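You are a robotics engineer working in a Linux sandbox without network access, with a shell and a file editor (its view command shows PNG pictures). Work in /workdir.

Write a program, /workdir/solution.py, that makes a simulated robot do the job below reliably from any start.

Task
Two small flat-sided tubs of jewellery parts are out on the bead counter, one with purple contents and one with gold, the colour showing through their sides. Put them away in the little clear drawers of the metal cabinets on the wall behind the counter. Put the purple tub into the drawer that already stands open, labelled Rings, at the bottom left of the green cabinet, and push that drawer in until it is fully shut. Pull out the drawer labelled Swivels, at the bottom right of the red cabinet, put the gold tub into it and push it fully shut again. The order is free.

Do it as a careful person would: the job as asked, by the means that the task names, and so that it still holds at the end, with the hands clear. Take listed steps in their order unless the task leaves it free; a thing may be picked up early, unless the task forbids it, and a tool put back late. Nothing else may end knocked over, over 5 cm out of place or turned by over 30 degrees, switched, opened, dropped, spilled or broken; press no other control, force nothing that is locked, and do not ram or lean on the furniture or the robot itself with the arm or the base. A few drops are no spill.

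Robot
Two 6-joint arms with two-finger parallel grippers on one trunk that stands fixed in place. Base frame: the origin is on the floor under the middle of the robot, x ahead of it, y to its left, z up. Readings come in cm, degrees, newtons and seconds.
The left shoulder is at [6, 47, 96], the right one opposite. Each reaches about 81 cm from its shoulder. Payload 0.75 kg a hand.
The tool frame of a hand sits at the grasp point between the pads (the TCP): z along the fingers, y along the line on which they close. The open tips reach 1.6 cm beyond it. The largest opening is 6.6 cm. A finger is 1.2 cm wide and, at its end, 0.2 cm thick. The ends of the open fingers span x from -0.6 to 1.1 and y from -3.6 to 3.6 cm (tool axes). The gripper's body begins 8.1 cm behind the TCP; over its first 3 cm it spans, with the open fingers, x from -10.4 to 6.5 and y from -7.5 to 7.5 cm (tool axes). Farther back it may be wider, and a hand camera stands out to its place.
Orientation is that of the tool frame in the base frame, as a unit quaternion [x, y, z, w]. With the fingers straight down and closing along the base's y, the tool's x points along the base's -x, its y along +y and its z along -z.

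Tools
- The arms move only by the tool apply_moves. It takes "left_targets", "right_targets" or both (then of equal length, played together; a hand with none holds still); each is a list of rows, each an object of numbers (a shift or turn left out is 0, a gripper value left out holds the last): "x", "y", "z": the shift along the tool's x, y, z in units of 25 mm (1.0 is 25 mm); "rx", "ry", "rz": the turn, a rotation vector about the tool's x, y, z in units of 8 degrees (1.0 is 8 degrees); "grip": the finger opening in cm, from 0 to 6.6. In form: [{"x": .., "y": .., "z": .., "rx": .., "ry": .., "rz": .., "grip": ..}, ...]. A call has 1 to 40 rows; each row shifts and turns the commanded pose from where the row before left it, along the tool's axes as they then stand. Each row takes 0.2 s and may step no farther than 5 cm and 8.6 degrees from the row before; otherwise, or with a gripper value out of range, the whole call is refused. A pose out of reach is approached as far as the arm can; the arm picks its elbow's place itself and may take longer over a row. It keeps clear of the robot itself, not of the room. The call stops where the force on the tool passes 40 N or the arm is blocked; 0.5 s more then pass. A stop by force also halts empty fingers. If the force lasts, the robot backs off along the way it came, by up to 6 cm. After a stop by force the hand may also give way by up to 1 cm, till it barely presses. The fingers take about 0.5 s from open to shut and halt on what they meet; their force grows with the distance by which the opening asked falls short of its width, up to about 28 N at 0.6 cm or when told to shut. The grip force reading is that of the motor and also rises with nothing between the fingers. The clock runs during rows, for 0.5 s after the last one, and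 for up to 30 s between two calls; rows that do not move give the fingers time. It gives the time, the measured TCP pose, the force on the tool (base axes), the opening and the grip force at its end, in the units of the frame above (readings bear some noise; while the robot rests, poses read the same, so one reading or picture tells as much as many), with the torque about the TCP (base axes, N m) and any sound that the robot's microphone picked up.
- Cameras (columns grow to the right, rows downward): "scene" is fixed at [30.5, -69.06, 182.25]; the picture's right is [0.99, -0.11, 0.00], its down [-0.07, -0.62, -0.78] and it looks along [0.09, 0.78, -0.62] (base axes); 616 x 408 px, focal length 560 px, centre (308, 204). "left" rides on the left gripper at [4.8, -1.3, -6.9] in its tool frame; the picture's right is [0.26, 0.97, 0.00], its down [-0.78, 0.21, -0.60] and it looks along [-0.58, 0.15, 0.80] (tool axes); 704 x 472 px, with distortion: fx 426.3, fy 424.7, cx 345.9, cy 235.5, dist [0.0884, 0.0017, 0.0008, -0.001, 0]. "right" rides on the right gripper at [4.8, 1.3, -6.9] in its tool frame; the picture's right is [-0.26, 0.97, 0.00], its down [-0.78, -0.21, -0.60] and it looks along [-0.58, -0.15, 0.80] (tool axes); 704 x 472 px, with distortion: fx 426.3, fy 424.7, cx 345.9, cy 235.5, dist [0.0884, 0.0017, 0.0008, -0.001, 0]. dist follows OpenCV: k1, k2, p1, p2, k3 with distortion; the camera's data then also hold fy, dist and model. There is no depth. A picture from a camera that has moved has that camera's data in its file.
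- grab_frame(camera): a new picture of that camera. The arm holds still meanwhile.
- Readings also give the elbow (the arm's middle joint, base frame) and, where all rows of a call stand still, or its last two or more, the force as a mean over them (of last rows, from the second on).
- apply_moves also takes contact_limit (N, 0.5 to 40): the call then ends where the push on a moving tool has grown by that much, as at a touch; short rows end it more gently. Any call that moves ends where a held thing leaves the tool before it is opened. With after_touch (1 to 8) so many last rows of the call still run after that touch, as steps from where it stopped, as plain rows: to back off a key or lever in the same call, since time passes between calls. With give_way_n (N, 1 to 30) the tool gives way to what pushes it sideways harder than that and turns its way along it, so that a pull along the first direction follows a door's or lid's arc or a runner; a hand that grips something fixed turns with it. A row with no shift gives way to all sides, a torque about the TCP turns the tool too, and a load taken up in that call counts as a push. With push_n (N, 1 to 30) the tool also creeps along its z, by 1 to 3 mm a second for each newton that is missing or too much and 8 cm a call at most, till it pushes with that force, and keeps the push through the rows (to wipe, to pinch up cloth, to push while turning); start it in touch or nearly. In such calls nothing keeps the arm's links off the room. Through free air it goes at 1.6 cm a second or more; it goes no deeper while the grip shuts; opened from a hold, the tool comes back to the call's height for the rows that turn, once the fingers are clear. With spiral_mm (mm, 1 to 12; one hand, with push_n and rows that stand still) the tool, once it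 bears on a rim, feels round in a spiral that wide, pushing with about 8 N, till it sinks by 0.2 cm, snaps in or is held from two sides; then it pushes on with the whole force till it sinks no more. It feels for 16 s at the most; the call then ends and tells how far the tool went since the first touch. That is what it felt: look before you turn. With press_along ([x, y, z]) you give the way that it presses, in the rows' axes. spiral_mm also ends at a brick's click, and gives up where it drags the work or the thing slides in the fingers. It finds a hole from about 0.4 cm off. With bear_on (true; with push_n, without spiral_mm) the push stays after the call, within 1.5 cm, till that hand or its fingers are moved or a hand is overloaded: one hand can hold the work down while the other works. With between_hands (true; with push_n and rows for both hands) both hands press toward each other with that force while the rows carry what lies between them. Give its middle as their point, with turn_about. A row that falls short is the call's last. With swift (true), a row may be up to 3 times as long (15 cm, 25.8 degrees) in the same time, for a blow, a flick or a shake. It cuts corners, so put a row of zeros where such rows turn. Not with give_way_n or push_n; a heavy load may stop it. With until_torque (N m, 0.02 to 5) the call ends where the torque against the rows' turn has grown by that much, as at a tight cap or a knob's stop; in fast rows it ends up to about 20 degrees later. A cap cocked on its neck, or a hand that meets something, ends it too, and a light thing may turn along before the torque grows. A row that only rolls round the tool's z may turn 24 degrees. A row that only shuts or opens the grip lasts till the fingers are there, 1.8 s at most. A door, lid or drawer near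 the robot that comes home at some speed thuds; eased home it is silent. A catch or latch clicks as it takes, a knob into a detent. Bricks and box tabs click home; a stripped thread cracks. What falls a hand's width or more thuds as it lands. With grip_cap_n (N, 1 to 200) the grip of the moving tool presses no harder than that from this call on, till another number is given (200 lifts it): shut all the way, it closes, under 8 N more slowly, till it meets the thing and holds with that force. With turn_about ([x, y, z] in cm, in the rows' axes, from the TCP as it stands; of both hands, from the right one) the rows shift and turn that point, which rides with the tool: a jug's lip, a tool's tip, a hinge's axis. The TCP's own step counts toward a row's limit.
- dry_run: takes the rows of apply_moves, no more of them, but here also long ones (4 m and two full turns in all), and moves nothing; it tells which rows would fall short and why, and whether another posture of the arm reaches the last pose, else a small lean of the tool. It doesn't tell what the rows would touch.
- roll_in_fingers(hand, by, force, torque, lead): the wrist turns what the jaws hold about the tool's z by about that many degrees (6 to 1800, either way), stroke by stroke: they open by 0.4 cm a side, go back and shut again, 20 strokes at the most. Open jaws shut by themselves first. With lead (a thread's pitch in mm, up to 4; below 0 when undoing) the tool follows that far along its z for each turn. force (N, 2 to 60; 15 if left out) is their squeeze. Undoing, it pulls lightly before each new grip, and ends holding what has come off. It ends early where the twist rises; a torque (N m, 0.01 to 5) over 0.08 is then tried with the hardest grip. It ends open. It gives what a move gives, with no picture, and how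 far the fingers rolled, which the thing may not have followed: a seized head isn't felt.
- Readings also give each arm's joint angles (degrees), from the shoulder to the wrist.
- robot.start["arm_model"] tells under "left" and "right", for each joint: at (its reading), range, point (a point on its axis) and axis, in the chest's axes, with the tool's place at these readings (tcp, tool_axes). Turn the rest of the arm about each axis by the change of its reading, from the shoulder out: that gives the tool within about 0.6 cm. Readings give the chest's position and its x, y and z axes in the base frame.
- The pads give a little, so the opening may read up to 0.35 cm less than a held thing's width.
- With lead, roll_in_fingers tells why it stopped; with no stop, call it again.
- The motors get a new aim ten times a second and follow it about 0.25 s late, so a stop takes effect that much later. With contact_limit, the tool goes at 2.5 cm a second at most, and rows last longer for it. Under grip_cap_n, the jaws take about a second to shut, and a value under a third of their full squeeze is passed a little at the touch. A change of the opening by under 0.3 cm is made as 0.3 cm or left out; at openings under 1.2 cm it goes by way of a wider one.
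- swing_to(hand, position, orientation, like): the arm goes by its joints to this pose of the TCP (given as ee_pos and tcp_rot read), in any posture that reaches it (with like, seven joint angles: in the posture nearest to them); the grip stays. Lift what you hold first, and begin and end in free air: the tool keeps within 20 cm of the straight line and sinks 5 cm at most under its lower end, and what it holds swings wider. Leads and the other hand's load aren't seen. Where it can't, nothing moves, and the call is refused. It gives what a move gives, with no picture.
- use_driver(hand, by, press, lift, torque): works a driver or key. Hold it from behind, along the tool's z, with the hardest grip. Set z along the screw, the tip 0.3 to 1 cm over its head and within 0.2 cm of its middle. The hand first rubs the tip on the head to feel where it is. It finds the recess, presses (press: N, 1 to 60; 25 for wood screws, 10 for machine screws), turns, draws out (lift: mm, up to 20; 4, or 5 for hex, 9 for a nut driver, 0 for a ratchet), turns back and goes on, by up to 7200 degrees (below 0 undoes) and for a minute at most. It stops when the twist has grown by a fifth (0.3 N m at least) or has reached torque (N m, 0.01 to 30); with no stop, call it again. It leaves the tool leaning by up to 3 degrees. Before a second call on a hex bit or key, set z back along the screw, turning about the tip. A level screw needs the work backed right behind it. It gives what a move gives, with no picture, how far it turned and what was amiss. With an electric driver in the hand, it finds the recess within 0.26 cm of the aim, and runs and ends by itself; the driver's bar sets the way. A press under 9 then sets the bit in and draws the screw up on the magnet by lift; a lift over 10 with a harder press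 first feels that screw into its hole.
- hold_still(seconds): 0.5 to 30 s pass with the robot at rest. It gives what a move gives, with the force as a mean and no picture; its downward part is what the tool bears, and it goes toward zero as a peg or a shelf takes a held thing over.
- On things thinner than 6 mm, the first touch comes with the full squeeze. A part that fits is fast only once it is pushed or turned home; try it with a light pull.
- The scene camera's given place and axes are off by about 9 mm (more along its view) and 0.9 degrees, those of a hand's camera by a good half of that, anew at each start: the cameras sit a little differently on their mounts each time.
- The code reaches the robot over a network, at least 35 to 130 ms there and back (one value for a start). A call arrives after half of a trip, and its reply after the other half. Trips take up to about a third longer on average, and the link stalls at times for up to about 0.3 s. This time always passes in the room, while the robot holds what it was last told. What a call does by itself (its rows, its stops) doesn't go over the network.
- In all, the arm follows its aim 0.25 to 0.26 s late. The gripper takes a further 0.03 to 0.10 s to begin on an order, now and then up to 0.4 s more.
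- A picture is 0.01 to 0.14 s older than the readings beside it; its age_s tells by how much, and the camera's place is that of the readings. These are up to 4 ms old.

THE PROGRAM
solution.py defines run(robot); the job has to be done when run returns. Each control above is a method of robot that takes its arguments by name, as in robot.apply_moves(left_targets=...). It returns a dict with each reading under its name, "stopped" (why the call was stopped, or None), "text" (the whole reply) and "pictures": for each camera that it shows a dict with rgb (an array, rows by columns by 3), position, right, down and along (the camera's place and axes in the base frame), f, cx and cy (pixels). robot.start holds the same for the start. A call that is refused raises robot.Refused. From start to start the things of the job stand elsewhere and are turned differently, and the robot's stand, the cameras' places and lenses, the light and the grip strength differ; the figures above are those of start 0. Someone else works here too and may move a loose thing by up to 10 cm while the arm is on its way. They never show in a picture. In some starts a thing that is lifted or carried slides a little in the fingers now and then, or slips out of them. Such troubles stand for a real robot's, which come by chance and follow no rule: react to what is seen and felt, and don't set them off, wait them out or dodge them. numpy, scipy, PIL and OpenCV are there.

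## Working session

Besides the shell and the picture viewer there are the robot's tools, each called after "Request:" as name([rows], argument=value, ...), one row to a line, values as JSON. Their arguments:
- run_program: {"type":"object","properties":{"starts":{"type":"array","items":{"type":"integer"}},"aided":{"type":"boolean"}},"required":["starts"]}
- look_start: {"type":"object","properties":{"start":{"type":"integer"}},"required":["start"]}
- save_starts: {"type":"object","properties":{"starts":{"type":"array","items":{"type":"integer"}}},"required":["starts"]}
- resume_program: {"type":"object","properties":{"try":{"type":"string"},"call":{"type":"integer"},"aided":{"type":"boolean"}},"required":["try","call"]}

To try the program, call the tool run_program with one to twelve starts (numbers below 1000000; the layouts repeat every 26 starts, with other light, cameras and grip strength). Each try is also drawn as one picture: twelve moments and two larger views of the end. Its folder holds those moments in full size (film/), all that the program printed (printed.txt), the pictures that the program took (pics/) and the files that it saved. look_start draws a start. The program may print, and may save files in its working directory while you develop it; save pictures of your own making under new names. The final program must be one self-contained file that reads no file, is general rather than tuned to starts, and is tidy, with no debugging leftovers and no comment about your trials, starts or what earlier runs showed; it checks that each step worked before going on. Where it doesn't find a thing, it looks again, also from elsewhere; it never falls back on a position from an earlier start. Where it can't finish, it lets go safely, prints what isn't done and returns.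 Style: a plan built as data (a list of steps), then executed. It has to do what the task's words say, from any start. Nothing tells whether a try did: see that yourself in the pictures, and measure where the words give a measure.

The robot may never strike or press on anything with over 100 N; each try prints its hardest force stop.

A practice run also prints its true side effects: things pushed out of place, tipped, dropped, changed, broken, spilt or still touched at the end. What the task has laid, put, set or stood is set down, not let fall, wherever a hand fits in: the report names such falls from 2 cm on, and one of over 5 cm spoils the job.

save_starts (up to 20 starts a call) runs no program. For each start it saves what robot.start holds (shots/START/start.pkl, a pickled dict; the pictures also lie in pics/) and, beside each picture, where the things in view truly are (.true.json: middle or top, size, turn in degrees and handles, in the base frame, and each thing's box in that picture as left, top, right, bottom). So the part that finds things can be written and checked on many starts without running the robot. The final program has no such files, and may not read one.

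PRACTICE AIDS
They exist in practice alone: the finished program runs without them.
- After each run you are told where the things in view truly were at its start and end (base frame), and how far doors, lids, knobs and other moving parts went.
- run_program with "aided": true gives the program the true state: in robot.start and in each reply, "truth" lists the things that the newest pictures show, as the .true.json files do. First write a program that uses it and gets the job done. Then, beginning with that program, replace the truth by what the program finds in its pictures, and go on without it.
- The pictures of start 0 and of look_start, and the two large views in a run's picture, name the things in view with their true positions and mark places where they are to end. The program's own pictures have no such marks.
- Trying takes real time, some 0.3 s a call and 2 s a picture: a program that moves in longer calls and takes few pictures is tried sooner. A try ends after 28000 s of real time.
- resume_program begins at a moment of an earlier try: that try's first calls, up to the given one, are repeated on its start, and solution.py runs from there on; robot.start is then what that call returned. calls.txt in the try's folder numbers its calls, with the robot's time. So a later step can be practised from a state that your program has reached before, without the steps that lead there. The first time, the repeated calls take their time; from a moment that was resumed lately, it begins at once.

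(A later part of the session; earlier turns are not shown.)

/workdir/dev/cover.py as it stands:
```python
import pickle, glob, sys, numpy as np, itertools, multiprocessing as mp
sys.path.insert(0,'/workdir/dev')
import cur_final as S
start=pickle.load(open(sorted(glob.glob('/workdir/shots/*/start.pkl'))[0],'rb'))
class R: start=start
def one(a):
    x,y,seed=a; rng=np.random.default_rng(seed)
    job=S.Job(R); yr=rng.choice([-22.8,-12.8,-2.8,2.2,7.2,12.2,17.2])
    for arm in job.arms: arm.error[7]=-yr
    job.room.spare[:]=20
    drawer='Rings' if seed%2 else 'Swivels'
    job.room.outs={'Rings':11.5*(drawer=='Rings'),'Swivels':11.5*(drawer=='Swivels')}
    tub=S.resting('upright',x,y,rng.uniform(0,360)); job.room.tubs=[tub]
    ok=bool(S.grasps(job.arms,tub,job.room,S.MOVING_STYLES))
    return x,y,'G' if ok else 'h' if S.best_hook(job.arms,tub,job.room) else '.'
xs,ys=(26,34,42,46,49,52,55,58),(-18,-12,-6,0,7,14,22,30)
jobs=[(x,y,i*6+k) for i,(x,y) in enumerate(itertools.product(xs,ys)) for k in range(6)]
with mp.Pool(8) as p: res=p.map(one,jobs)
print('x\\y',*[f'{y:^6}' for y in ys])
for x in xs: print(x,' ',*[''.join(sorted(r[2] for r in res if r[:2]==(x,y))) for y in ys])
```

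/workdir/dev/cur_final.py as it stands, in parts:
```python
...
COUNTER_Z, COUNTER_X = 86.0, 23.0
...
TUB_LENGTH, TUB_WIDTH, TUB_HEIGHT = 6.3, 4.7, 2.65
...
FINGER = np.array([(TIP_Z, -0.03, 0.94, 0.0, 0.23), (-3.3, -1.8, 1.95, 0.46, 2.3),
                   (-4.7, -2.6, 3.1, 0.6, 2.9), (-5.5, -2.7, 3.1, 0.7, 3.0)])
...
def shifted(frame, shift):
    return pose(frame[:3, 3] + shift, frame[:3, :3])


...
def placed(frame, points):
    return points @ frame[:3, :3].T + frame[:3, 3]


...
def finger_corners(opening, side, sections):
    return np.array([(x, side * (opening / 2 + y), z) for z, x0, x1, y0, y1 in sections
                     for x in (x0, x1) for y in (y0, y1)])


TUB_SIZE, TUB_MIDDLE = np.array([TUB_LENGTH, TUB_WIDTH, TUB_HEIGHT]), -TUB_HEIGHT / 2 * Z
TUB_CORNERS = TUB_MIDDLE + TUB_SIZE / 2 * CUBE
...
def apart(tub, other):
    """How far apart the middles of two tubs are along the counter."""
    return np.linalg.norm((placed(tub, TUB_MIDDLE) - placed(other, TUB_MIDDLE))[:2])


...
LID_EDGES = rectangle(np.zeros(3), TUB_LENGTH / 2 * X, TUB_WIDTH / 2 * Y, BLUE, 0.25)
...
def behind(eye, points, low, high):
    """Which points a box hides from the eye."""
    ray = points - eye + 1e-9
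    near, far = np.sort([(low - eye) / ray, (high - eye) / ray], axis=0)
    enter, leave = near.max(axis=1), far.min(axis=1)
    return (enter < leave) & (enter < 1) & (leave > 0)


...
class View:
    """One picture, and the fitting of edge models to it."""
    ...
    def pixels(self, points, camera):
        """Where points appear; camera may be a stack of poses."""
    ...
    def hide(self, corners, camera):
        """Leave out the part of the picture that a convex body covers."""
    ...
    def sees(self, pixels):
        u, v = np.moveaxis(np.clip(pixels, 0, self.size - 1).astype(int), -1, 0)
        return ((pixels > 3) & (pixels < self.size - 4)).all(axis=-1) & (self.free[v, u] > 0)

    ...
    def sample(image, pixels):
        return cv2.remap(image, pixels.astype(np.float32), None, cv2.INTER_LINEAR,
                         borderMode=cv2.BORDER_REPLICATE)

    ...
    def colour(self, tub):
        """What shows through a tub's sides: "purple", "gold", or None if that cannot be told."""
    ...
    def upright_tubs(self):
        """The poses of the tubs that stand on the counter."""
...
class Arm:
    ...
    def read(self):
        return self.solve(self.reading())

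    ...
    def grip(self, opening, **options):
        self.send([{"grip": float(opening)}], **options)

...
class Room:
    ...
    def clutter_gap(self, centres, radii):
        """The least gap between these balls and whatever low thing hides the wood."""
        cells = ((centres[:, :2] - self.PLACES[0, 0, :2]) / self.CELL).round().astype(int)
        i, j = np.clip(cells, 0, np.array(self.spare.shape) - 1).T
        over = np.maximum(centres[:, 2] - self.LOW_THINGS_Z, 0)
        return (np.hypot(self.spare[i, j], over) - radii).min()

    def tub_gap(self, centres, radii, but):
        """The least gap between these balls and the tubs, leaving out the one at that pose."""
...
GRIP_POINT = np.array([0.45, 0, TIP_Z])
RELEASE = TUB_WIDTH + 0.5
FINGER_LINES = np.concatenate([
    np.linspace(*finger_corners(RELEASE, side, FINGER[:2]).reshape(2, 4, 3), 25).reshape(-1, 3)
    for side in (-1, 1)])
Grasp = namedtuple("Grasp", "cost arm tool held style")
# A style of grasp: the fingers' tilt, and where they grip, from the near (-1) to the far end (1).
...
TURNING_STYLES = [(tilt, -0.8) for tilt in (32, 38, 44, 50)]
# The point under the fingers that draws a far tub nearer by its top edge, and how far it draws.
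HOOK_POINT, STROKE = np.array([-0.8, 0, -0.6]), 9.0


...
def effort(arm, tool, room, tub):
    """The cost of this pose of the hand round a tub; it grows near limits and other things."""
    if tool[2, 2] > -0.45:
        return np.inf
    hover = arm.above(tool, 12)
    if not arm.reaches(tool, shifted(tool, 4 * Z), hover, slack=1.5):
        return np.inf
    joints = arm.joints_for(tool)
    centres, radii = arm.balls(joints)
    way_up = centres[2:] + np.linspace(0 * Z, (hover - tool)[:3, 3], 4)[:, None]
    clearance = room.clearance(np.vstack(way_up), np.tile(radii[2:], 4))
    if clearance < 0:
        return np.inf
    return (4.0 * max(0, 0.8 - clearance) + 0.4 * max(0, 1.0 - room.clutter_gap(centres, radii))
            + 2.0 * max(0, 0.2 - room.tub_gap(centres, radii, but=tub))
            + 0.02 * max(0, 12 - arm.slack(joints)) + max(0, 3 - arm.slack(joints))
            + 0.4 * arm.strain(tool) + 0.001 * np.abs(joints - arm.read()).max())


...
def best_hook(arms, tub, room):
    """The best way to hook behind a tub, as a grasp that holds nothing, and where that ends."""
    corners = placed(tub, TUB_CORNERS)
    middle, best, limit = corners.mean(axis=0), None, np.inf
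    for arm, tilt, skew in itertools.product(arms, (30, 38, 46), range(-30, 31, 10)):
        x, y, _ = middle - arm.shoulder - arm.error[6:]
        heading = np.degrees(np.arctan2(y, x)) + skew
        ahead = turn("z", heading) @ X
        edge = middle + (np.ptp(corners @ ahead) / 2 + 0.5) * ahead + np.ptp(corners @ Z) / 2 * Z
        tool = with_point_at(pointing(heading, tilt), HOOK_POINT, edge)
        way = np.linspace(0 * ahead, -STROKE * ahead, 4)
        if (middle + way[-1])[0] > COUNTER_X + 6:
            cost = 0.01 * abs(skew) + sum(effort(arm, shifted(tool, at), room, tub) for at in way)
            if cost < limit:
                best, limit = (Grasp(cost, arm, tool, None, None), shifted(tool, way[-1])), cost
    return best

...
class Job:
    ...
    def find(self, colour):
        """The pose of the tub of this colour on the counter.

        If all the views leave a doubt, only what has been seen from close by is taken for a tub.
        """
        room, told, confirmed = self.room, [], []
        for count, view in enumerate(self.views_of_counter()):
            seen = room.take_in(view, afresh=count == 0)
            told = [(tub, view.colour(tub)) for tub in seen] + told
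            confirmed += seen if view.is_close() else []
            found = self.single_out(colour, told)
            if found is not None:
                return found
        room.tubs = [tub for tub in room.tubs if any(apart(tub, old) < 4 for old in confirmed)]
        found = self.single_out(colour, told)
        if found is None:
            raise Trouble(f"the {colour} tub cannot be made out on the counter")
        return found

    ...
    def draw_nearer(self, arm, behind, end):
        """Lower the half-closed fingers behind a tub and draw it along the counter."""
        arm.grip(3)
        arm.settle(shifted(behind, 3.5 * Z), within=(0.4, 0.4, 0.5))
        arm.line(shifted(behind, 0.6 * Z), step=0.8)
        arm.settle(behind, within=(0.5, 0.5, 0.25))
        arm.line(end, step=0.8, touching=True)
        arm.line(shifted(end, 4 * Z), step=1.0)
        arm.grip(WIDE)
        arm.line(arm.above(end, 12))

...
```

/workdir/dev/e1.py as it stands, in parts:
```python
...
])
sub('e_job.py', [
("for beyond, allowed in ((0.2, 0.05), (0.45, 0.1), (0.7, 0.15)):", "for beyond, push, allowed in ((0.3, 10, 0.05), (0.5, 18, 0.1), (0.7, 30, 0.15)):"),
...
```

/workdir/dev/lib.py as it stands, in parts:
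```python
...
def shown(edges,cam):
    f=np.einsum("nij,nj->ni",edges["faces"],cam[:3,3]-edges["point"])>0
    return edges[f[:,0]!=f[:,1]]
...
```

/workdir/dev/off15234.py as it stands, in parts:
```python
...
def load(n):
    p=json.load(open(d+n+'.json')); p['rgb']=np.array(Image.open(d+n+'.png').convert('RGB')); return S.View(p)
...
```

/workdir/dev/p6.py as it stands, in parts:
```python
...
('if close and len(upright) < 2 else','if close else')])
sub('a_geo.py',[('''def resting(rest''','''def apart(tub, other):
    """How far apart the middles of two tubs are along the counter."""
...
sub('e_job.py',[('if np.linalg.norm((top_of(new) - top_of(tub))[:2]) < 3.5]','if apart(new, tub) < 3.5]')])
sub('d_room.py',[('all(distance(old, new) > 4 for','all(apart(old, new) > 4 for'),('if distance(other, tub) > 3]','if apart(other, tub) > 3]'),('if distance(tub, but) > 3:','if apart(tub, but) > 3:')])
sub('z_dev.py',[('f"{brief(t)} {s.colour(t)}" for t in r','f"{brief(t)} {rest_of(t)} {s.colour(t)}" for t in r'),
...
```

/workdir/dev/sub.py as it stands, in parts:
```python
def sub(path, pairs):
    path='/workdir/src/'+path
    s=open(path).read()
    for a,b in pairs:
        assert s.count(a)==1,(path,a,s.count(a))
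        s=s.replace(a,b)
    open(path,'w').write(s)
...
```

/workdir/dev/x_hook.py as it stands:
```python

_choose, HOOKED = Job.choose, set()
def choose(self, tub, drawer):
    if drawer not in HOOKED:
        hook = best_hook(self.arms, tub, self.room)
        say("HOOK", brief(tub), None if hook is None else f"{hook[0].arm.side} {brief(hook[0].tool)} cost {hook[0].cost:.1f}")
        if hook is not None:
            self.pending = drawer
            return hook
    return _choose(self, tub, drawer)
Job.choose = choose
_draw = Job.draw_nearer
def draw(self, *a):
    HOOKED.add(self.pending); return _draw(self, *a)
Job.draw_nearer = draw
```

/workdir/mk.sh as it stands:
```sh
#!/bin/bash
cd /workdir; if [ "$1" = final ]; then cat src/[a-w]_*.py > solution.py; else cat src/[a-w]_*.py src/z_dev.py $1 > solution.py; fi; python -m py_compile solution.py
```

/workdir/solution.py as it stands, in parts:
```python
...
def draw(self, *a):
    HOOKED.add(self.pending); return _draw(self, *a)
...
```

```bash
cd /workdir; cat src/b_vis.py
```

```text
# ---------------------------------------------------------------- edge models

# An edge sample: a colour cue falls off across it toward "out" (TINT may also rise). It shows when
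# just one of its two faces is turned to the eye. Samples that "slide" move with the drawer that is
# being measured.
BLUE, RED, REDNESS, GREENNESS, TINT = range(5)
EDGE = np.dtype([("point", float, 3), ("along", float, 3), ("out", float, 3),
                 ("faces", float, (2, 3)), ("cue", int), ("slides", float)])


def edge(middle, half, out, cue, step, faces=None):
    """Samples along the line from middle - half to middle + half."""
    count = max(1, int(2 * np.linalg.norm(half) / step))
    samples = np.zeros(count, EDGE)
    samples["point"] = middle + np.outer((np.arange(count) + 0.5) / count * 1.7 - 0.85, half)
    samples["along"], samples["out"], samples["cue"] = unit(half), unit(out), cue
    samples["faces"] = (X, -X) if faces is None else faces
    return samples


def rectangle(middle, a, b, cue, step, sign=1):
    sides = ((a, b), (b, a), (-a, b), (-b, a))
    return np.concatenate([edge(middle + out, half, sign * out, cue, step) for out, half in sides])


def outline(middle, half, cue, step):
    """The twelve edges of an upright box."""
    parts = []
    for k, si, sj in itertools.product(range(3), (-1, 1), (-1, 1)):
        along, a, b = np.roll(np.diag(half), -k, axis=0) * np.array([[1], [si], [sj]])
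        parts.append(edge(middle + a + b, along, unit(a) + unit(b), cue, step, (a, b)))
    return np.concatenate(parts)


def drawer_face(y, rise, step):
    label = rectangle(np.array([FRONT_X, y, LABEL_Z + rise]),
                      LABEL_HALF[0] * Y, LABEL_HALF[1] * Z, RED, 0.5)
    handle = outline(np.array([HANDLE_X, y, HANDLE_Z + rise]), HANDLE_HALF, BLUE, step)
    return np.concatenate([label, handle])


def drawer_gap(y, rise, cue):
    return rectangle(np.array([FRONT_X, y, FRONT_Z + rise]),
                     FRONT_HALF[0] * Y, FRONT_HALF[1] * Z, cue, 0.7, sign=-1)


def fixed_edges():
    """The two cabinets, without the two drawers of the job."""
    parts = []
    for y, way, cue in ((DRAWER_Y["Rings"], -1, GREENNESS), (DRAWER_Y["Swivels"], 1, REDNESS)):
        half = 2.5 * COLUMN_PITCH + FRAME_SIDE
        foot = np.array([FRAME_X, y + 2.5 * way * COLUMN_PITCH, FRAME_Z])
        parts.append(edge(foot, half * Y, -Z, cue, 0.5))
        for side in (-Y, Y):
            parts.append(edge(foot + half * side + 20 * Z, 20 * Z, side, cue, 0.7, (-X, side)))
        for column, row in list(itertools.product(range(6), range(6)))[1:]:
            place = y + column * way * COLUMN_PITCH, row * ROW_PITCH
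            parts += [drawer_face(*place, 0.4), drawer_gap(*place, cue)]
    return np.concatenate(parts)


FIXED_EDGES = fixed_edges()
LID_EDGES = rectangle(np.zeros(3), TUB_LENGTH / 2 * X, TUB_WIDTH / 2 * Y, BLUE, 0.25)
HELD_EDGES = np.concatenate([LID_EDGES] + [
    edge(FILLING_MIDDLE + (end - Z) * FILLING_HALF, Y * FILLING_HALF, end - Z,
         TINT, 0.25, (end, -Z))
    for end in (X, -X)])


def filling_top(up):
    """The middle and the two half sides of the filling's face that is up."""
    a, b = (half for half in np.diag(FILLING_HALF) if not half @ up)
    return FILLING_MIDDLE + up * FILLING_HALF, a, b


def tipped_edges(up):
    """The sides of what shows of a tipped tub from above: its filling and the rim of its lid."""
    middle, a, b = filling_top(up)
    sides = [edge(middle + out, half, out, TINT, 0.15)
             for out, half in ((a, b), (b, a), (-a, b), (-b, a)) if out[2] <= 0]
    if not up[2]:
        rim, half = up * TUB_SIZE / 2, np.cross(up, Z) * TUB_SIZE / 2
        sides += [edge(rim, half, Z, BLUE, 0.2), edge(rim - LID_THICKNESS * Z, half, -Z, BLUE, 0.3)]
    return sides


def drawer_edges(name, out):
    """One of the two drawers of the job, drawn out this far."""
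    y = DRAWER_Y[name]
    parts = [drawer_face(y, 0, 0.25)]
    if out < 1:
        parts.append(drawer_gap(y, 0, REDNESS if name == "Swivels" else GREENNESS))
    else:
        half = (out / 2 - 0.3, OUTER_HALF, (RIM_Z - FLOOR_Z) / 2 + 0.1)
        body = outline(np.array([FRONT_X + out / 2, y, RIM_Z - half[2]]), half, BLUE, 0.5)
        parts.append(body[body["along"][:, 0] != 0])
        front = np.array([FRONT_X + 0.08, y, FRONT_Z])
        parts.append(outline(front, (0.08, *FRONT_HALF), BLUE, 0.5))
    samples = np.concatenate(parts)
    samples["point"] -= out * X
    return samples


def drawer_box(name, out, margin=0.0):
    middle = np.array([FRONT_X - out / 2, DRAWER_Y[name], FRONT_Z])
    half = np.array([out / 2, *FRONT_HALF]) + margin
    return middle - half, middle + half


def behind(eye, points, low, high):
    """Which points a box hides from the eye."""
    ray = points - eye + 1e-9
    near, far = np.sort([(low - eye) / ray, (high - eye) / ray], axis=0)
    enter, leave = near.max(axis=1), far.min(axis=1)
    return (enter < leave) & (enter < 1) & (leave > 0)


def cabinet_edges(eye, outs, measured=None):
    """What the eye sees of both cabinets while the drawers of the job are out this far."""
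    parts = {name: drawer_edges(name, out) for name, out in outs.items()}
    if measured:
        parts[measured]["slides"] = 1
    parts["fixed"] = FIXED_EDGES
    for (name, out), other in itertools.product(outs.items(), parts):
        if out > 1 and other != name:
            parts[other] = parts[other][~behind(eye, parts[other]["point"], *drawer_box(name, out))]
    return np.concatenate(list(parts.values()))


def finger_edges(opening):
    """The silhouettes of both fingers near their tips, as their own camera sees them."""
    _, x0, x1, _, thickness = FINGER[0]
    parts = []
    for side in (-1, 1):
        mirror = np.array([1, side, 1])
        for start, run, out, step in (((x1, thickness), (0.58, 1.18, -2.8), (1, 1, 1), 0.22),
                                      ((x0, 0), (-1.48, 0.4, -4.2), (-1, -1, 0), 0.32),
                                      ((x0 + 0.1, 0), (x1 - x0 - 0.2, 0, 0), (0, -1, 1), 0.09)):
            half = np.array(run) / 2
            middle = np.array([start[0], start[1] + opening / 2, TIP_Z]) + half
            parts.append(edge(middle * mirror, half * mirror, -mirror * out, RED, step))
    return np.concatenate(parts)


# ---------------------------------------------------------------- pictures

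Fit = namedtuple("Fit", "change covariance count share")
CELL = 0.25
GRID = np.mgrid[-1:1:15j, -1:1:15j].reshape(2, -1).T


def counter_places(z):
    """A grid of points at this height over the counter; x grows with the column, y with the row."""
    xs, ys = np.meshgrid(np.arange(COUNTER_X - 5, FRAME_X + 2, CELL), np.arange(-30, 44, CELL))
    return np.stack([xs, ys, np.full_like(xs, z)], axis=-1)


def camera_pose(picture):
    axes = np.array([picture["right"], picture["down"], picture["along"]], float).T
    return pose(picture["position"], Rotation.from_matrix(axes).as_matrix())


class View:
    """One picture, and the fitting of edge models to it."""

    def __init__(self, picture):
        self.picture = picture
        self.rgb = cv2.GaussianBlur(np.asarray(picture["rgb"], np.float32), (0, 0), 0.8)
        self.size = np.array(self.rgb.shape[1::-1])
        self.free = np.ones(self.rgb.shape[:2], np.uint8)
        red, green, blue = cv2.split(self.rgb)
        ruddy = 2 * (red - 2 * green + blue) / (red + green + blue + 40)
        self.cues = [np.log(blue + 15), 1.5 * np.log(red + 15), np.maximum(ruddy, 0),
                     np.maximum(-ruddy, 0), 2 * np.log(blue + 15) - 1.5 * np.log(green + 15)]
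        self.camera = camera_pose(picture)
        self.maps = {}

    def pixels(self, points, camera):
        """Where points appear; camera may be a stack of poses."""
        local = (points - camera[..., None, :3, 3]) @ camera[..., :3, :3]
        depth = np.maximum(local[..., 2], 1e-3)
        x, y = np.clip(local[..., 0] / depth, -3, 3), np.clip(local[..., 1] / depth, -3, 3)
        lens, r2 = self.picture, x * x + y * y
        k1, k2, p1, p2, _ = lens.get("dist", np.zeros(5))
        gain = 1 + r2 * (k1 + r2 * k2)
        u = x * gain + 2 * p1 * x * y + p2 * (r2 + 2 * x * x)
        v = y * gain + 2 * p2 * x * y + p1 * (r2 + 2 * y * y)
        fx, fy = lens["f"], lens.get("fy", lens["f"])
        return np.stack([lens["cx"] + fx * u, lens["cy"] + fy * v], axis=-1)

    def hide(self, corners, camera):
        """Leave out the part of the picture that a convex body covers."""
        pairs = np.array(list(itertools.combinations(corners, 2)))
        points = np.linspace(pairs[:, 0], pairs[:, 1], 12).reshape(-1, 3)
        hull = cv2.convexHull(self.pixels(points, camera).astype(np.int32))
        cv2.fillPoly(self.free, [hull], 0)
        cv2.polylines(self.free, [hull], True, 0, 9)
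        self.maps.clear()

    def sees(self, pixels):
        u, v = np.moveaxis(np.clip(pixels, 0, self.size - 1).astype(int), -1, 0)
        return ((pixels > 3) & (pixels < self.size - 4)).all(axis=-1) & (self.free[v, u] > 0)

    @staticmethod
    def sample(image, pixels):
        return cv2.remap(image, pixels.astype(np.float32), None, cv2.INTER_LINEAR,
                         borderMode=cv2.BORDER_REPLICATE)

    def project(self, edges, camera_of, change):
        points = edges["point"]
        if change.shape[-1] > 6:
            points = points - (change[..., 6, None] * edges["slides"])[..., None] * X
        return self.pixels(points, camera_of(change))

    def normals(self, edges, camera):
        at = self.pixels(edges["point"], camera)
        along, out = (self.pixels(edges["point"] + 0.01 * edges[key], camera) - at
                      for key in ("along", "out"))
        normal = along[:, ::-1] * (-1, 1) / (np.linalg.norm(along, axis=1, keepdims=True) + 1e-12)
        return normal * np.where((normal * out).sum(axis=1, keepdims=True) < 0, -1, 1)

    def edge_map(self, kind, blur, contrast):
        """Half-size picture of how well each place passes for an edge of this cue and sector."""
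        if (kind, blur, contrast) in self.maps:
            return self.maps[kind, blur, contrast]
        small, angle = cv2.pyrDown(self.cues[kind // 20]), kind % 20 * np.pi / 10
        du, dv = (cv2.Sobel(small, cv2.CV_32F, *order, scale=-0.125) for order in ((1, 0), (0, 1)))
        cos, sin = float(np.cos(angle)), float(np.sin(angle))
        fall = np.abs(du * cos + dv * sin) if kind // 20 == TINT else du * cos + dv * sin
        slope = np.maximum(fall - 1.5 * np.abs(dv * cos - du * sin), 0)
        free = self.free[::2, ::2]
        strength = cv2.dilate(free * slope / (slope + contrast), np.ones((3, 3)))
        near, far = (cv2.GaussianBlur(strength, (0, 0), sigma) for sigma in (blur, 2 * blur + 3))
        self.maps[kind, blur, contrast] = np.pad(((near - 0.7 * far) * free)[1:-1, 1:-1], 1)
        return self.maps[kind, blur, contrast]

    def search(self, edges, camera_of, prior, contrast, tries, keep=4):
        """The most promising changes, from random draws that narrow round the best ones."""
        random = np.random.default_rng(0)
        root = np.linalg.cholesky(prior).T
        draws = 1.3 * random.standard_normal((tries, len(prior)))
        draws[0] = 0
        edges = edges[self.sees(self.project(edges, camera_of, draws[:40] @ root)).any(axis=0)]
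        edges = random.permutation(edges)[:350]
        normal = self.normals(edges, camera_of(np.zeros(len(prior))))
        sector = np.round(np.arctan2(normal[:, 1], normal[:, 0]) / np.pi * 10).astype(int) % 20
        kinds, kind = np.unique(20 * edges["cue"] + sector, return_inverse=True)
        if len(edges) < 10:
            return [draws[0]]

        def scores(draws, maps):
            at = np.clip(self.project(edges, camera_of, draws @ root), 0, self.size - 1) // 2
            at = at.astype(int)
            return maps[kind, at[..., 1], at[..., 0]].sum(axis=1)

        for blur, steps in ((3.0, (0.4, 0.25, 0.15)), (1.2, (0.15, 0.1, 0.05))):
            maps = np.array([self.edge_map(k, blur, contrast) for k in kinds])
            draws = draws[np.argsort(-scores(draws, maps))[:24]]
            for step in steps:
                brood = draws[:, None] + step * random.standard_normal((len(draws), 40, len(prior)))
                brood[:, 0] = draws
                score = scores(brood.reshape(-1, len(prior)), maps).reshape(len(draws), -1)
                draws = brood[np.arange(len(draws)), score.argmax(axis=1)]
        return draws[np.argsort(-score.max(axis=1))[:keep]] @ root

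    def match(self, edges, pixels, normal, reach, contrast):
        """The nearest fitting edge across each sample, and a weight for it."""
        steps = np.arange(-reach - 1, reach + 1.01, 0.5)
        line = pixels[:, None] + steps[:, None] * normal[:, None]
        profile = np.choose(edges["cue"][:, None], [self.sample(cue, line) for cue in self.cues])
        fall, steps = profile[:, :-2] - profile[:, 2:], steps[2:-2]
        fall = np.where(edges["cue"][:, None] == TINT, np.abs(fall), fall)
        before, here, after = fall[:, :-2], fall[:, 1:-1], fall[:, 2:]
        peak = np.where((here >= before) & (here > after), np.maximum(here, 0), 0)
        best = (peak / (peak + contrast) * np.exp(-0.5 * (steps / reach) ** 2)).argmax(axis=1)
        chosen = np.arange(len(best)), best
        before, here, after, peak = before[chosen], here[chosen], after[chosen], peak[chosen]
        fine = np.clip(0.25 * (before - after) / (before - 2 * here + after - 1e-9), -0.5, 0.5)
        found = pixels + (steps[best] + fine)[:, None] * normal
        return found, np.clip(1.25 * peak / contrast - 0.25, 0, 1) * self.sees(found)

    def refine(self, edges, camera_of, prior, change, contrast, reaches=(8, 5, 3, 2)):
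        """Robust least squares on the distances between the samples and the picture's edges."""
        stiffness = np.linalg.inv(prior)
        probes = np.vstack([np.zeros(len(change)), 1e-3 * np.eye(len(change))])
        for reach in reaches:
            pixels = self.project(edges, camera_of, change)
            shown = self.sees(pixels)
            if shown.sum() < 10:
                return Fit(change, prior, 0, 0.0)
            normal = self.normals(edges[shown], camera_of(change))
            found, weight = self.match(edges[shown], pixels[shown], normal, reach, contrast)
            for _ in range(4):
                probed = self.project(edges[shown], camera_of, change + probes)
                gaps = ((probed - found) * normal).sum(axis=-1)
                gap, slope = gaps[0], 1e3 * (gaps[1:] - gaps[0])
                trust = weight / (1 + (2 * gap / reach) ** 2) ** 2 / reach ** 2
                hessian = (slope * trust) @ slope.T + stiffness
                gradient = slope @ (trust * gap) + stiffness @ change
                change = change - np.linalg.solve(hessian, gradient)
        good = (np.abs(gap) < 1.3) & (weight > 0.2)
        return Fit(change, np.linalg.inv(hessian), int(good.sum()), good.mean())

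    def fit(self, edges, camera_of, prior, contrast=0.06, tries=1500):
        """The change that lays a model on the picture; camera_of gives poses in its frame."""
        eye = camera_of(np.zeros(len(prior)))[:3, 3]
        facing = np.einsum("nij,nj->ni", edges["faces"], eye - edges["point"]) > 0
        edges = edges[facing[:, 0] != facing[:, 1]]
        starts = self.search(edges, camera_of, prior, contrast, tries)
        fits = [self.refine(edges, camera_of, prior, start, contrast) for start in starts]
        return max(fits, key=lambda fit: fit.count * fit.share)

    def fit_lid(self, guess, prior, camera, edges=LID_EDGES, contrast=0.1):
        """A tub's pose near a guess, with the quality of the fit."""
        fit = self.fit(edges, lambda change: np.linalg.inv(nudged(guess, change)) @ camera,
                       prior, contrast, tries=800)
        return nudged(guess, fit.change), fit

    def support(self, side, camera):
        """The share of a side's samples that lie on one straight, sharp edge."""
        pixels = self.pixels(side["point"], camera)
        shown = self.sees(pixels)
        if shown.mean() < 0.4:
            return 0.3
        normal = self.normals(side, camera)
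        found, weight = self.match(side, pixels, normal, 3, 0.15)
        gap = ((found - pixels) * normal).sum(axis=1)[shown]
        return (weight[shown] * (np.abs(gap - np.median(gap)) < 0.8)).mean()

    def fit_tipped(self, guess, prior):
        """A tipped tub's pose near a guess, and how well the picture bears it out, from 0 to 1."""
        sides, pivot = tipped_edges(upmost(guess)), pose(top_of(guess))

        def tub_at(change):
            return nudged(pivot, change) @ np.linalg.inv(pivot) @ guess

        def camera_of(change):
            return np.linalg.inv(tub_at(change)) @ self.camera

        fit = self.fit(np.concatenate(sides), camera_of, prior, contrast=0.1, tries=400)
        tub = tub_at(fit.change)
        support = [self.support(side, np.linalg.inv(tub) @ self.camera) + 0.02 for side in sides]
        return level(tub), np.exp(np.log(support).mean()) if self.colour(tub) else 0.0

    def room_camera(self, outs, aim):
        """The camera's pose in the room frame, wherever along the wall it is, or None.

        The drawer columns all look alike, so it is the open drawer that tells which is which.
        aim is how far the camera's given axes may be off.
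        """
        def fit(edges, camera, prior, tries):
            found = self.fit(edges, lambda change: nudged(camera, change), prior, tries=tries)
            return found, nudged(camera, found.change)

        def cabinets(camera, along):
            prior = spread(1.5, along, 0.7, aim, aim, aim)
            found, camera = fit(cabinet_edges(camera[:3, 3], outs), camera, prior, 1500)
            return found.count * found.share, camera

        def columns(camera):
            for k in range(-3, 4):
                score, other = cabinets(shifted(camera, k * COLUMN_PITCH * Y), 1)
                prior = spread(0.2, 0.2, 0.2, 0.05, 0.05, 0.05)
                found, _ = fit(drawer_edges("Rings", outs["Rings"]), other, prior, 50)
                if found.share > 0.48 and found.count > 50 and score > 150:
                    yield score * found.share, other

        def best(results):
            return max(results, key=lambda result: result[0], default=(0, None))[1]

        rough = best(cabinets(shifted(self.camera, y * Y), 6) for y in range(-48, 49, 16))
        camera = best(columns(rough))
        return None if camera is None else best(cabinets(guess, 1) for guess in (
            shifted(camera, rise * Z) for rise in (-1, 0, 1)))

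    def drawer_out(self, drawer):
        """How far a drawer is out, by its label and handle alone; None if they are not seen."""
        found = []
        for guess in np.linspace(0, TRAVEL, 13):
            edges = drawer_face(DRAWER_Y[drawer], 0, 0.25)
            edges["point"] -= guess * X
            edges["slides"] = 1
            fit = self.fit(edges, lambda change: nudged(self.camera, change),
                           spread(0.05, 0.1, 0.1, 0.1, 0.1, 0.1, 0.35), tries=100)
            if fit.count >= 24 and fit.share > 0.7:
                found.append((fit.count * fit.share, guess + fit.change[6]))
        return max(found)[1] if found else None

    def tub_near(self, guess):
        """The pose of a tub that rests on the counter close to a guess, or None."""
        prior = spread(0.8, 0.8, 0.4, 1, 1, 5)
        if rest_of(guess) == "upright":
            tub, fit = self.fit_lid(guess, prior, self.camera)
            fits = fit.count >= 45 and fit.share > 0.75
        else:
            tub, score = self.fit_tipped(guess, prior)
            fits = score > 0.45
        return level(tub) if fits and distance(tub, guess) < 2.5 else None

    def is_pale(self, tub):
        """Whether the lid's area is nearly colourless, as a frosted lid is."""
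        inside = np.concatenate([scale * LID_EDGES["point"] for scale in (0.3, 0.6, 0.85)])
        pixels = self.pixels(placed(tub, inside), self.camera)
        if self.sees(pixels).sum() < 30:
            return False
        colours = self.sample(self.rgb, pixels[None, self.sees(pixels)])[0]
        low, high = colours.min(axis=1), colours.max(axis=1)
        return ((high < 1.6 * low) & (low > 0.55 * np.median(low))).mean() > 0.85

    def filling(self, points):
        """The colour of the filling that shows at these points, or None if it is no filling."""
        pixels = self.pixels(points, self.camera)
        if self.sees(pixels).mean() < 0.4:
            return None
        red, green, blue = np.log(self.sample(self.rgb, pixels[None, self.sees(pixels)])[0].T + 15)
        if np.median(blue - green) > 0.15 and np.median(red - green) > 0.02:
            return "purple"
        speckled = np.std(red - green) + np.std(blue - green) > 0.15
        return "gold" if speckled and -1.1 < np.median(blue - green) < 0 else None

    def colour(self, tub):
        """What shows through a tub's sides: "purple", "gold", or None if that cannot be told."""
        if rest_of(tub) != "upright":
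            middle, a, b = filling_top(upmost(tub))
            return self.filling(placed(tub, middle + 0.8 * GRID @ (a, b)))
        camera = np.linalg.inv(tub) @ self.camera
        top = self.pixels(LID_EDGES["point"], camera)
        foot = self.pixels(LID_EDGES["point"] - 0.15 * LID_EDGES["out"] - TUB_HEIGHT * Z, camera)
        band = ((foot - top) * self.normals(LID_EDGES, camera)).sum(axis=1)
        pixels = 0.4 * top + 0.6 * foot
        pixels = pixels[(band > max(4, 0.6 * band.max())) & self.sees(pixels)]
        if len(pixels) < 8:
            return None
        red, green, blue = self.sample(self.rgb, pixels[None])[0].T
        violet = np.median((red - 3 * green + 2 * blue) / (red + green + blue + 15))
        return "purple" if violet > -0.02 else "gold" if violet < -0.09 else None

    def bare(self, places, tubs):
        """Which places on the counter show bare wood, or are covered by no more than a tub."""
        pixels = self.pixels(places, self.camera)
        red, green, blue = cv2.split(self.sample(self.rgb, pixels) + 5)
        wood = (green > 0.58 * red) & (green < 0.95 * red) & (blue > 0.22 * red) & (blue < green)
        covered = np.zeros(self.free.shape, np.uint8)
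        for tub in tubs:
            corners = self.pixels(placed(tub, 1.15 * TUB_CORNERS), self.camera)
            cv2.fillPoly(covered, [cv2.convexHull(corners.astype(np.int32))], 1)
        return (wood & (red > 45) | (self.sample(covered, pixels) > 0)) & self.sees(pixels)

    def tubs(self):
        """The poses of the tubs on the counter. Tipped ones can be made out only from close by."""
        upright = self.upright_tubs()
        return upright + (self.tipped_tubs(upright) if self.is_close() else [])

    def is_close(self):
        return self.camera[2, 3] < COUNTER_Z + 50

    def tipped_tubs(self, upright):
        """The poses of tipped tubs, sought where the tint is busy and no upright tub stands."""
        places = counter_places(COUNTER_Z + 4.5)
        pixels = self.pixels(places, self.camera)
        dy, dx = np.gradient(self.sample(self.cues[TINT], pixels))
        slope = self.sees(pixels) * np.hypot(dx, dy)
        busy = cv2.GaussianBlur(np.float32(slope / (slope + 0.15)), (0, 0), 1.3 / CELL)
        found = []
        for _ in range(10):
            at = np.unravel_index(busy.argmax(), busy.shape)
            if busy[at] < 0.38 or len(upright + found) == 2:
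                break
            near = np.linalg.norm(places - places[at], axis=-1)
            busy[near < 5] = 0
            filled = [place for place in places[at] + np.array([0 * X, X, Y, -X, -Y])
                      if self.filling(place + 0.7 * GRID @ (X, Y))]
            if filled and all(apart(tub, pose(places[at])) > 4 for tub in upright + found):
                squareness = (slope * np.exp(4j * np.arctan2(dy, dx)))[near < 4].sum()
                found += self.tipped_at(np.mean(filled, axis=0), np.angle(squareness, deg=True) / 4)
        return found

    def tipped_at(self, place, grain):
        """A list of the tipped tub, if any, that is seen toward this place, along this grain."""
        eye, prior, results = self.camera[:3, 3], spread(0.7, 0.7, 0.3, 1, 1, 8), []
        for rest, quarters in itertools.product(list(RESTS)[1:], range(4)):
            guess = resting(rest, 0, 0, grain + 90 * quarters)
            top = eye + (place - eye) * (top_of(guess)[2] - eye[2]) / (place[2] - eye[2])
            results.append(self.fit_tipped(shifted(guess, top - top_of(guess)), prior))
        # A small face may also fit within a larger one, so the flatter rests are favoured.
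        tub, score = max(results, key=lambda result: result[1] - 0.04 * top_of(result[0])[2])
        return [tub] if score > 0.55 else []

    def upright_tubs(self):
        """The poses of the tubs that stand on the counter."""
        places = counter_places(COUNTER_Z + TUB_HEIGHT)
        pixels = self.pixels(places, self.camera)
        shown = self.sees(pixels).astype(np.float32)
        red, _, blue = cv2.split(self.sample(self.rgb, pixels))
        radius = CELL * np.hypot(*np.mgrid[-20:21, -20:21])
        disc, ring = np.float32(radius < 2.2), np.float32((radius > 3.9) & (radius < 5))

        def mean(image, area):
            return cv2.filter2D(image * shown, -1, area) / (cv2.filter2D(shown, -1, area) + 1e-3)

        pale = np.log(blue + 15) - np.maximum(np.log((red + 15) / (blue + 15)), 0)
        stands_out = mean(pale, disc) - mean(pale, ring)
        stands_out *= (mean(blue, disc) > 0.7 * mean(red, disc)) & (places[..., 0] > COUNTER_X)
        stands_out *= cv2.filter2D(shown, -1, disc) > 0.6 * disc.sum()
        found = []
        for _ in range(6):
            at = np.unravel_index(stands_out.argmax(), stands_out.shape)
            if stands_out[at] < 0.25:
                break
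            stands_out[np.linalg.norm(places - places[at], axis=-1) < 4] = 0
            guesses = [pose(places[at], turn("z", heading)) for heading in (0, 60, 120)]
            prior = spread(0.5, 0.5, 0.6, 1, 1, 15)
            tub, fit = max((self.fit_lid(guess, prior, self.camera) for guess in guesses),
                           key=lambda result: result[1].count)
            new = all(distance(tub, other) > 4 for other in found)
            if new and fit.share > 0.75 and fit.count > 0.5 * len(LID_EDGES) and self.is_pale(tub):
                found.append(level(tub))
        return found
```

```bash
cd /workdir; ls dev | head -80; python - <<'E'
import pickle, cv2, numpy as np
ims=[]
for s,idx in ((23,(10,12)),(24,(2,4))):
    L=pickle.load(open(f'runs/060_start{s}/log.pkl','rb'))
    for i in idx:
        im=cv2.imdecode(L[i]['pic']['rgb'],1)[...,::-1].copy()
        im=cv2.resize(im,(704,472))
        cv2.putText(im,f's{s} #{i}',(10,30),0,1,(0,255,0),2); ims.append(im)
cv2.imwrite('dev/tmp_a.png',np.vstack([np.hstack(ims[:2]),np.hstack(ims[2:])]))
E
```

```text
ba0.py
ba1.py
base.py
c2.py
chk.py
collect.py
cover.py
cur_final.py
d1.py
d10.py
d2.py
d3.py
d4.py
d5.py
d5_0.pkl
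d5_1.pkl
d6.py
d7.pkl
d7.py
d8.py
d9.py
e1.py
e2.py
e3.py
ev.sh
fail2_15234.png
fail_15234.png
fail_48752.png
fing0.py
h1.py
h2.py
hover_test.py
k1.py
k2.py
lib.py
look_520016.png
look_780007.png
look_reach.py
m1.py
mont.py
moved_reach.py
noscreen.py
off15234.py
off48752.py
p1.py
p2.py
p3.py
p4.py
p5.py
p6.py
phantom_15234.png
plan15234.py
plan_all.py
probe_head.py
res1.pkl
sheet_027.png
sheet_028.png
sheet_031.png
sheet_032.png
sheet_044.png
sheet_045.png
sheet_056.png
sheet_final.py
slip_1061.png
solution_new.py
solution_run029.py
solution_run032.py
solution_run035.py
solution_run044.py
solution_run045.py
stain_check.png
sub.py
t0.py
t1.py
t10.py
t11.py
t12.py
t13.py
t14.py
t15.py
```

View /workdir/dev/tmp_a.png

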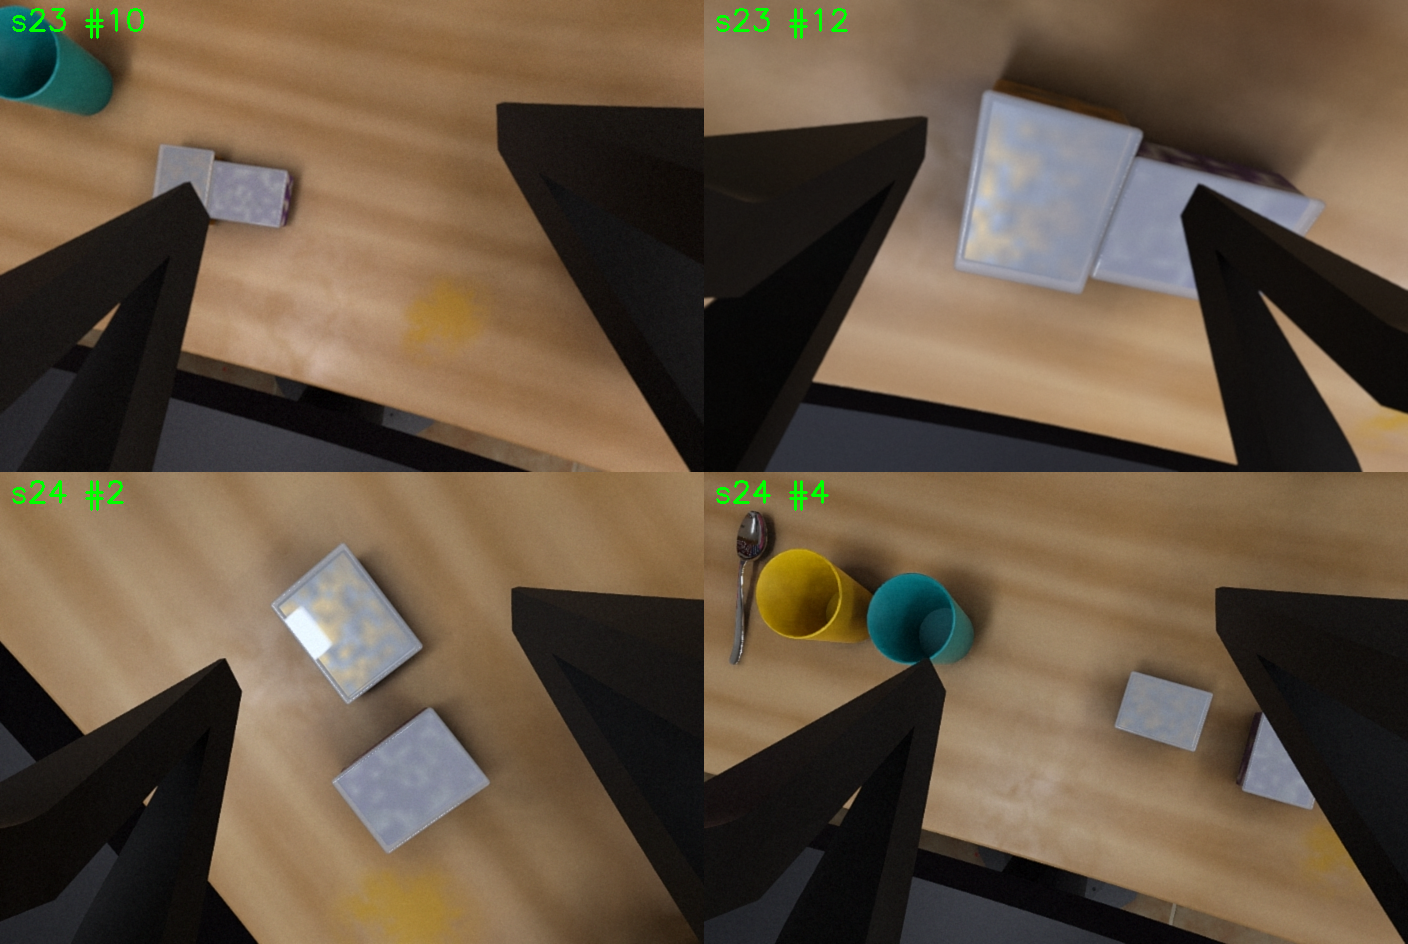

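```bash
cd /workdir/dev; cp -r ../src ../src_v8; python - <<'E'
from sub import *
sub('a_geo.py',[('''TUB_SIZE, TUB_MIDDLE = np.array''','''def finger_lines(opening):
    """Points along the edges of both fingers, from their tips up."""
    ends = [finger_corners(opening, side, FINGER[:2]).reshape(2, 4, 3) for side in (-1, 1)]
    return np.concatenate([np.linspace(*pair, 25).reshape(-1, 3) for pair in ends])


TUB_SIZE, TUB_MIDDLE = np.array''')])
sub('d_room.py',[('''RELEASE = TUB_WIDTH + 0.5
FINGER_LINES = np.concatenate([
    np.linspace(*finger_corners(RELEASE, side, FINGER[:2]).reshape(2, 4, 3), 25).reshape(-1, 3)
    for side in (-1, 1)])
''','''RELEASE = TUB_WIDTH + 0.5
FINGER_LINES = finger_lines(RELEASE)
'''),
('''# The point under the fingers that draws a far tub nearer by its top edge, and how far it draws.
HOOK_POINT, STROKE = np.array([-0.8, 0, -0.6]), 9.0
''','''# To draw a far tub nearer: the point under the fingers that meets its top edge, their opening,
# and how far they draw.
HOOK_POINT, HOOK_OPENING, STROKE = np.array([-0.8, 0, -0.6]), 3.0, 9.0
'''),
('''    if clearance < 0:
        return np.inf
''','''    tip_on_other_tub = room.tub_gap(centres[:2], 0.3, but=tub) < 0
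    if clearance < 0 or tip_on_other_tub:
        return np.inf
'''),
('''        if (middle + way[-1])[0] > COUNTER_X + 6:
            cost = 0.01 * abs(skew) + sum(effort(arm, shifted(tool, at), room, tub) for at in way)
''','''        fingers, track = placed(tool, finger_lines(HOOK_OPENING)), middle + way[1:]
        if track[-1, 0] > COUNTER_X + 6 and room.tub_gap(fingers, 0.8, but=tub) > 0:
            gap = min(0, room.tub_gap(track, 5.0, but=tub), room.clutter_gap(track, 4.0))
            cost = sum(effort(arm, shifted(tool, at), room, tub) for at in way)
            cost += 0.01 * abs(skew) - 2.0 * gap
''')])
sub('e_job.py',[('arm.grip(3)\n','arm.grip(HOOK_OPENING)\n'),
('view.colour(tub)) for tub in seen] + told','view.colour(tub, room.tubs)) for tub in seen] + told')])
sub('b_vis.py',[('''    def colour(self, tub):
''','''    def colour(self, tub, tubs=()):
'''),
('''        pixels = pixels[(band > max(4, 0.6 * band.max())) & self.sees(pixels)]
        if len(pixels) < 8:
            return None
        red, green, blue = self.sample(self.rgb, pixels[None])[0].T
''','''        shown = (band > max(4, 0.6 * band.max())) & self.sees(pixels)
        sides = placed(tub, LID_EDGES["point"] - 0.6 * TUB_HEIGHT * Z)
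        for into in (np.linalg.inv(other) for other in tubs if apart(other, tub) > 3):
            eye = placed(into, self.camera[:3, 3])
            shown &= ~behind(eye, placed(into, sides), *TUB_CORNERS[[0, -1]])
        if shown.sum() < 8:
            return None
        red, green, blue = self.sample(self.rgb, pixels[None, shown])[0].T
''')])
E
cd ..; ./mk.sh final; cp solution.py dev/cur_final.py; cat > dev/colchk.py <<'E'
import pickle, glob, sys, numpy as np, cv2, multiprocessing as mp
sys.path.insert(0,'/workdir/dev')
import cur_final as S
def one(a):
    f,i=a
    e=pickle.load(open(f,'rb'))[i]
    pic=dict(e['pic'],rgb=cv2.imdecode(e['pic']['rgb'],1))
    v=S.View(pic); v.camera=e['tool']@e['mount']
    if e['op'] is not None:
        for side in (-1,1):
            for k in range(3): v.hide(S.finger_corners(e['op'],side,S.FINGER[k:k+2]), v.camera@np.linalg.inv(e['mount']) if 0 else e['mount'])
    ts=v.upright_tubs()
    return f,i,[(np.round(t[:2,3],1).tolist(),v.colour(t),v.colour(t,ts)) for t in ts]
import re
jobs=[]
for d in sorted(glob.glob('/workdir/runs/0[56]*_start*')):
    try: txt=open(d+'/dev.txt').read()
    except: continue
    for m in re.finditer(r'#(\d+) \w+ tubs .*upright.*upright',txt): jobs.append((d+'/log.pkl',int(m[1])))
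print(len(jobs))
with mp.Pool(8) as p: res=p.map(one,jobs)
for r in res:
    if any(a!=b for _,a,b in r[2]): print(r)
E
python dev/colchk.py; python dev/cover.py
```

```text
25
('/workdir/runs/060_start23/log.pkl', 10, [([37.8, 4.9], None, None), ([37.4, 10.9], 'purple', None)])
('/workdir/runs/060_start23/log.pkl', 16, [([37.9, 5.1], 'purple', 'purple'), ([37.4, 10.8], 'purple', None)])
('/workdir/runs/060_start23/log.pkl', 18, [([37.4, 10.4], 'gold', 'gold'), ([37.9, 4.7], 'purple', None)])
x\y  -18    -12     -6     0      7      14     22     30  
26   GGGGGG GGGGGG GGGGGG GGGGGG GGGGGG GGGGGG GGGGGG GGGGGG
34   GGGGGG GGGGGG GGGGGG GGGGGG GGGGGG GGGGGG GGGGGG GGGGGG
42   ..GGGG GGGGGG GGGGGG GGGGGG GGGGGG GGGGGG GGGGGG GGGGGG
46   .GGGGG GGGGGh GGGGGG GGGGGG GGGGGG GGGGGG GGGGGG GGGGGG
49   ....GG GGGGGh GGGGGh GGGGGG GGGGGG GGGGGh GGGGGG GGGGGG
52   .Ghhhh ..GGGh ..GGGG GGGGGh GGGGGG ..GGGG GGGGGG GGGGGG
55   ...GGG ..Ghhh ...GGh .GGGGh ...GGG ..GGGh .GGGGh GGGGGG
58   .....G ...GGG ...GGG ...GGh ....GG ...GGG ...GGG GGGGGh
```

```bash
cd /workdir; ./mk.sh dev/x_hook.py
```

```text
(no output)
```

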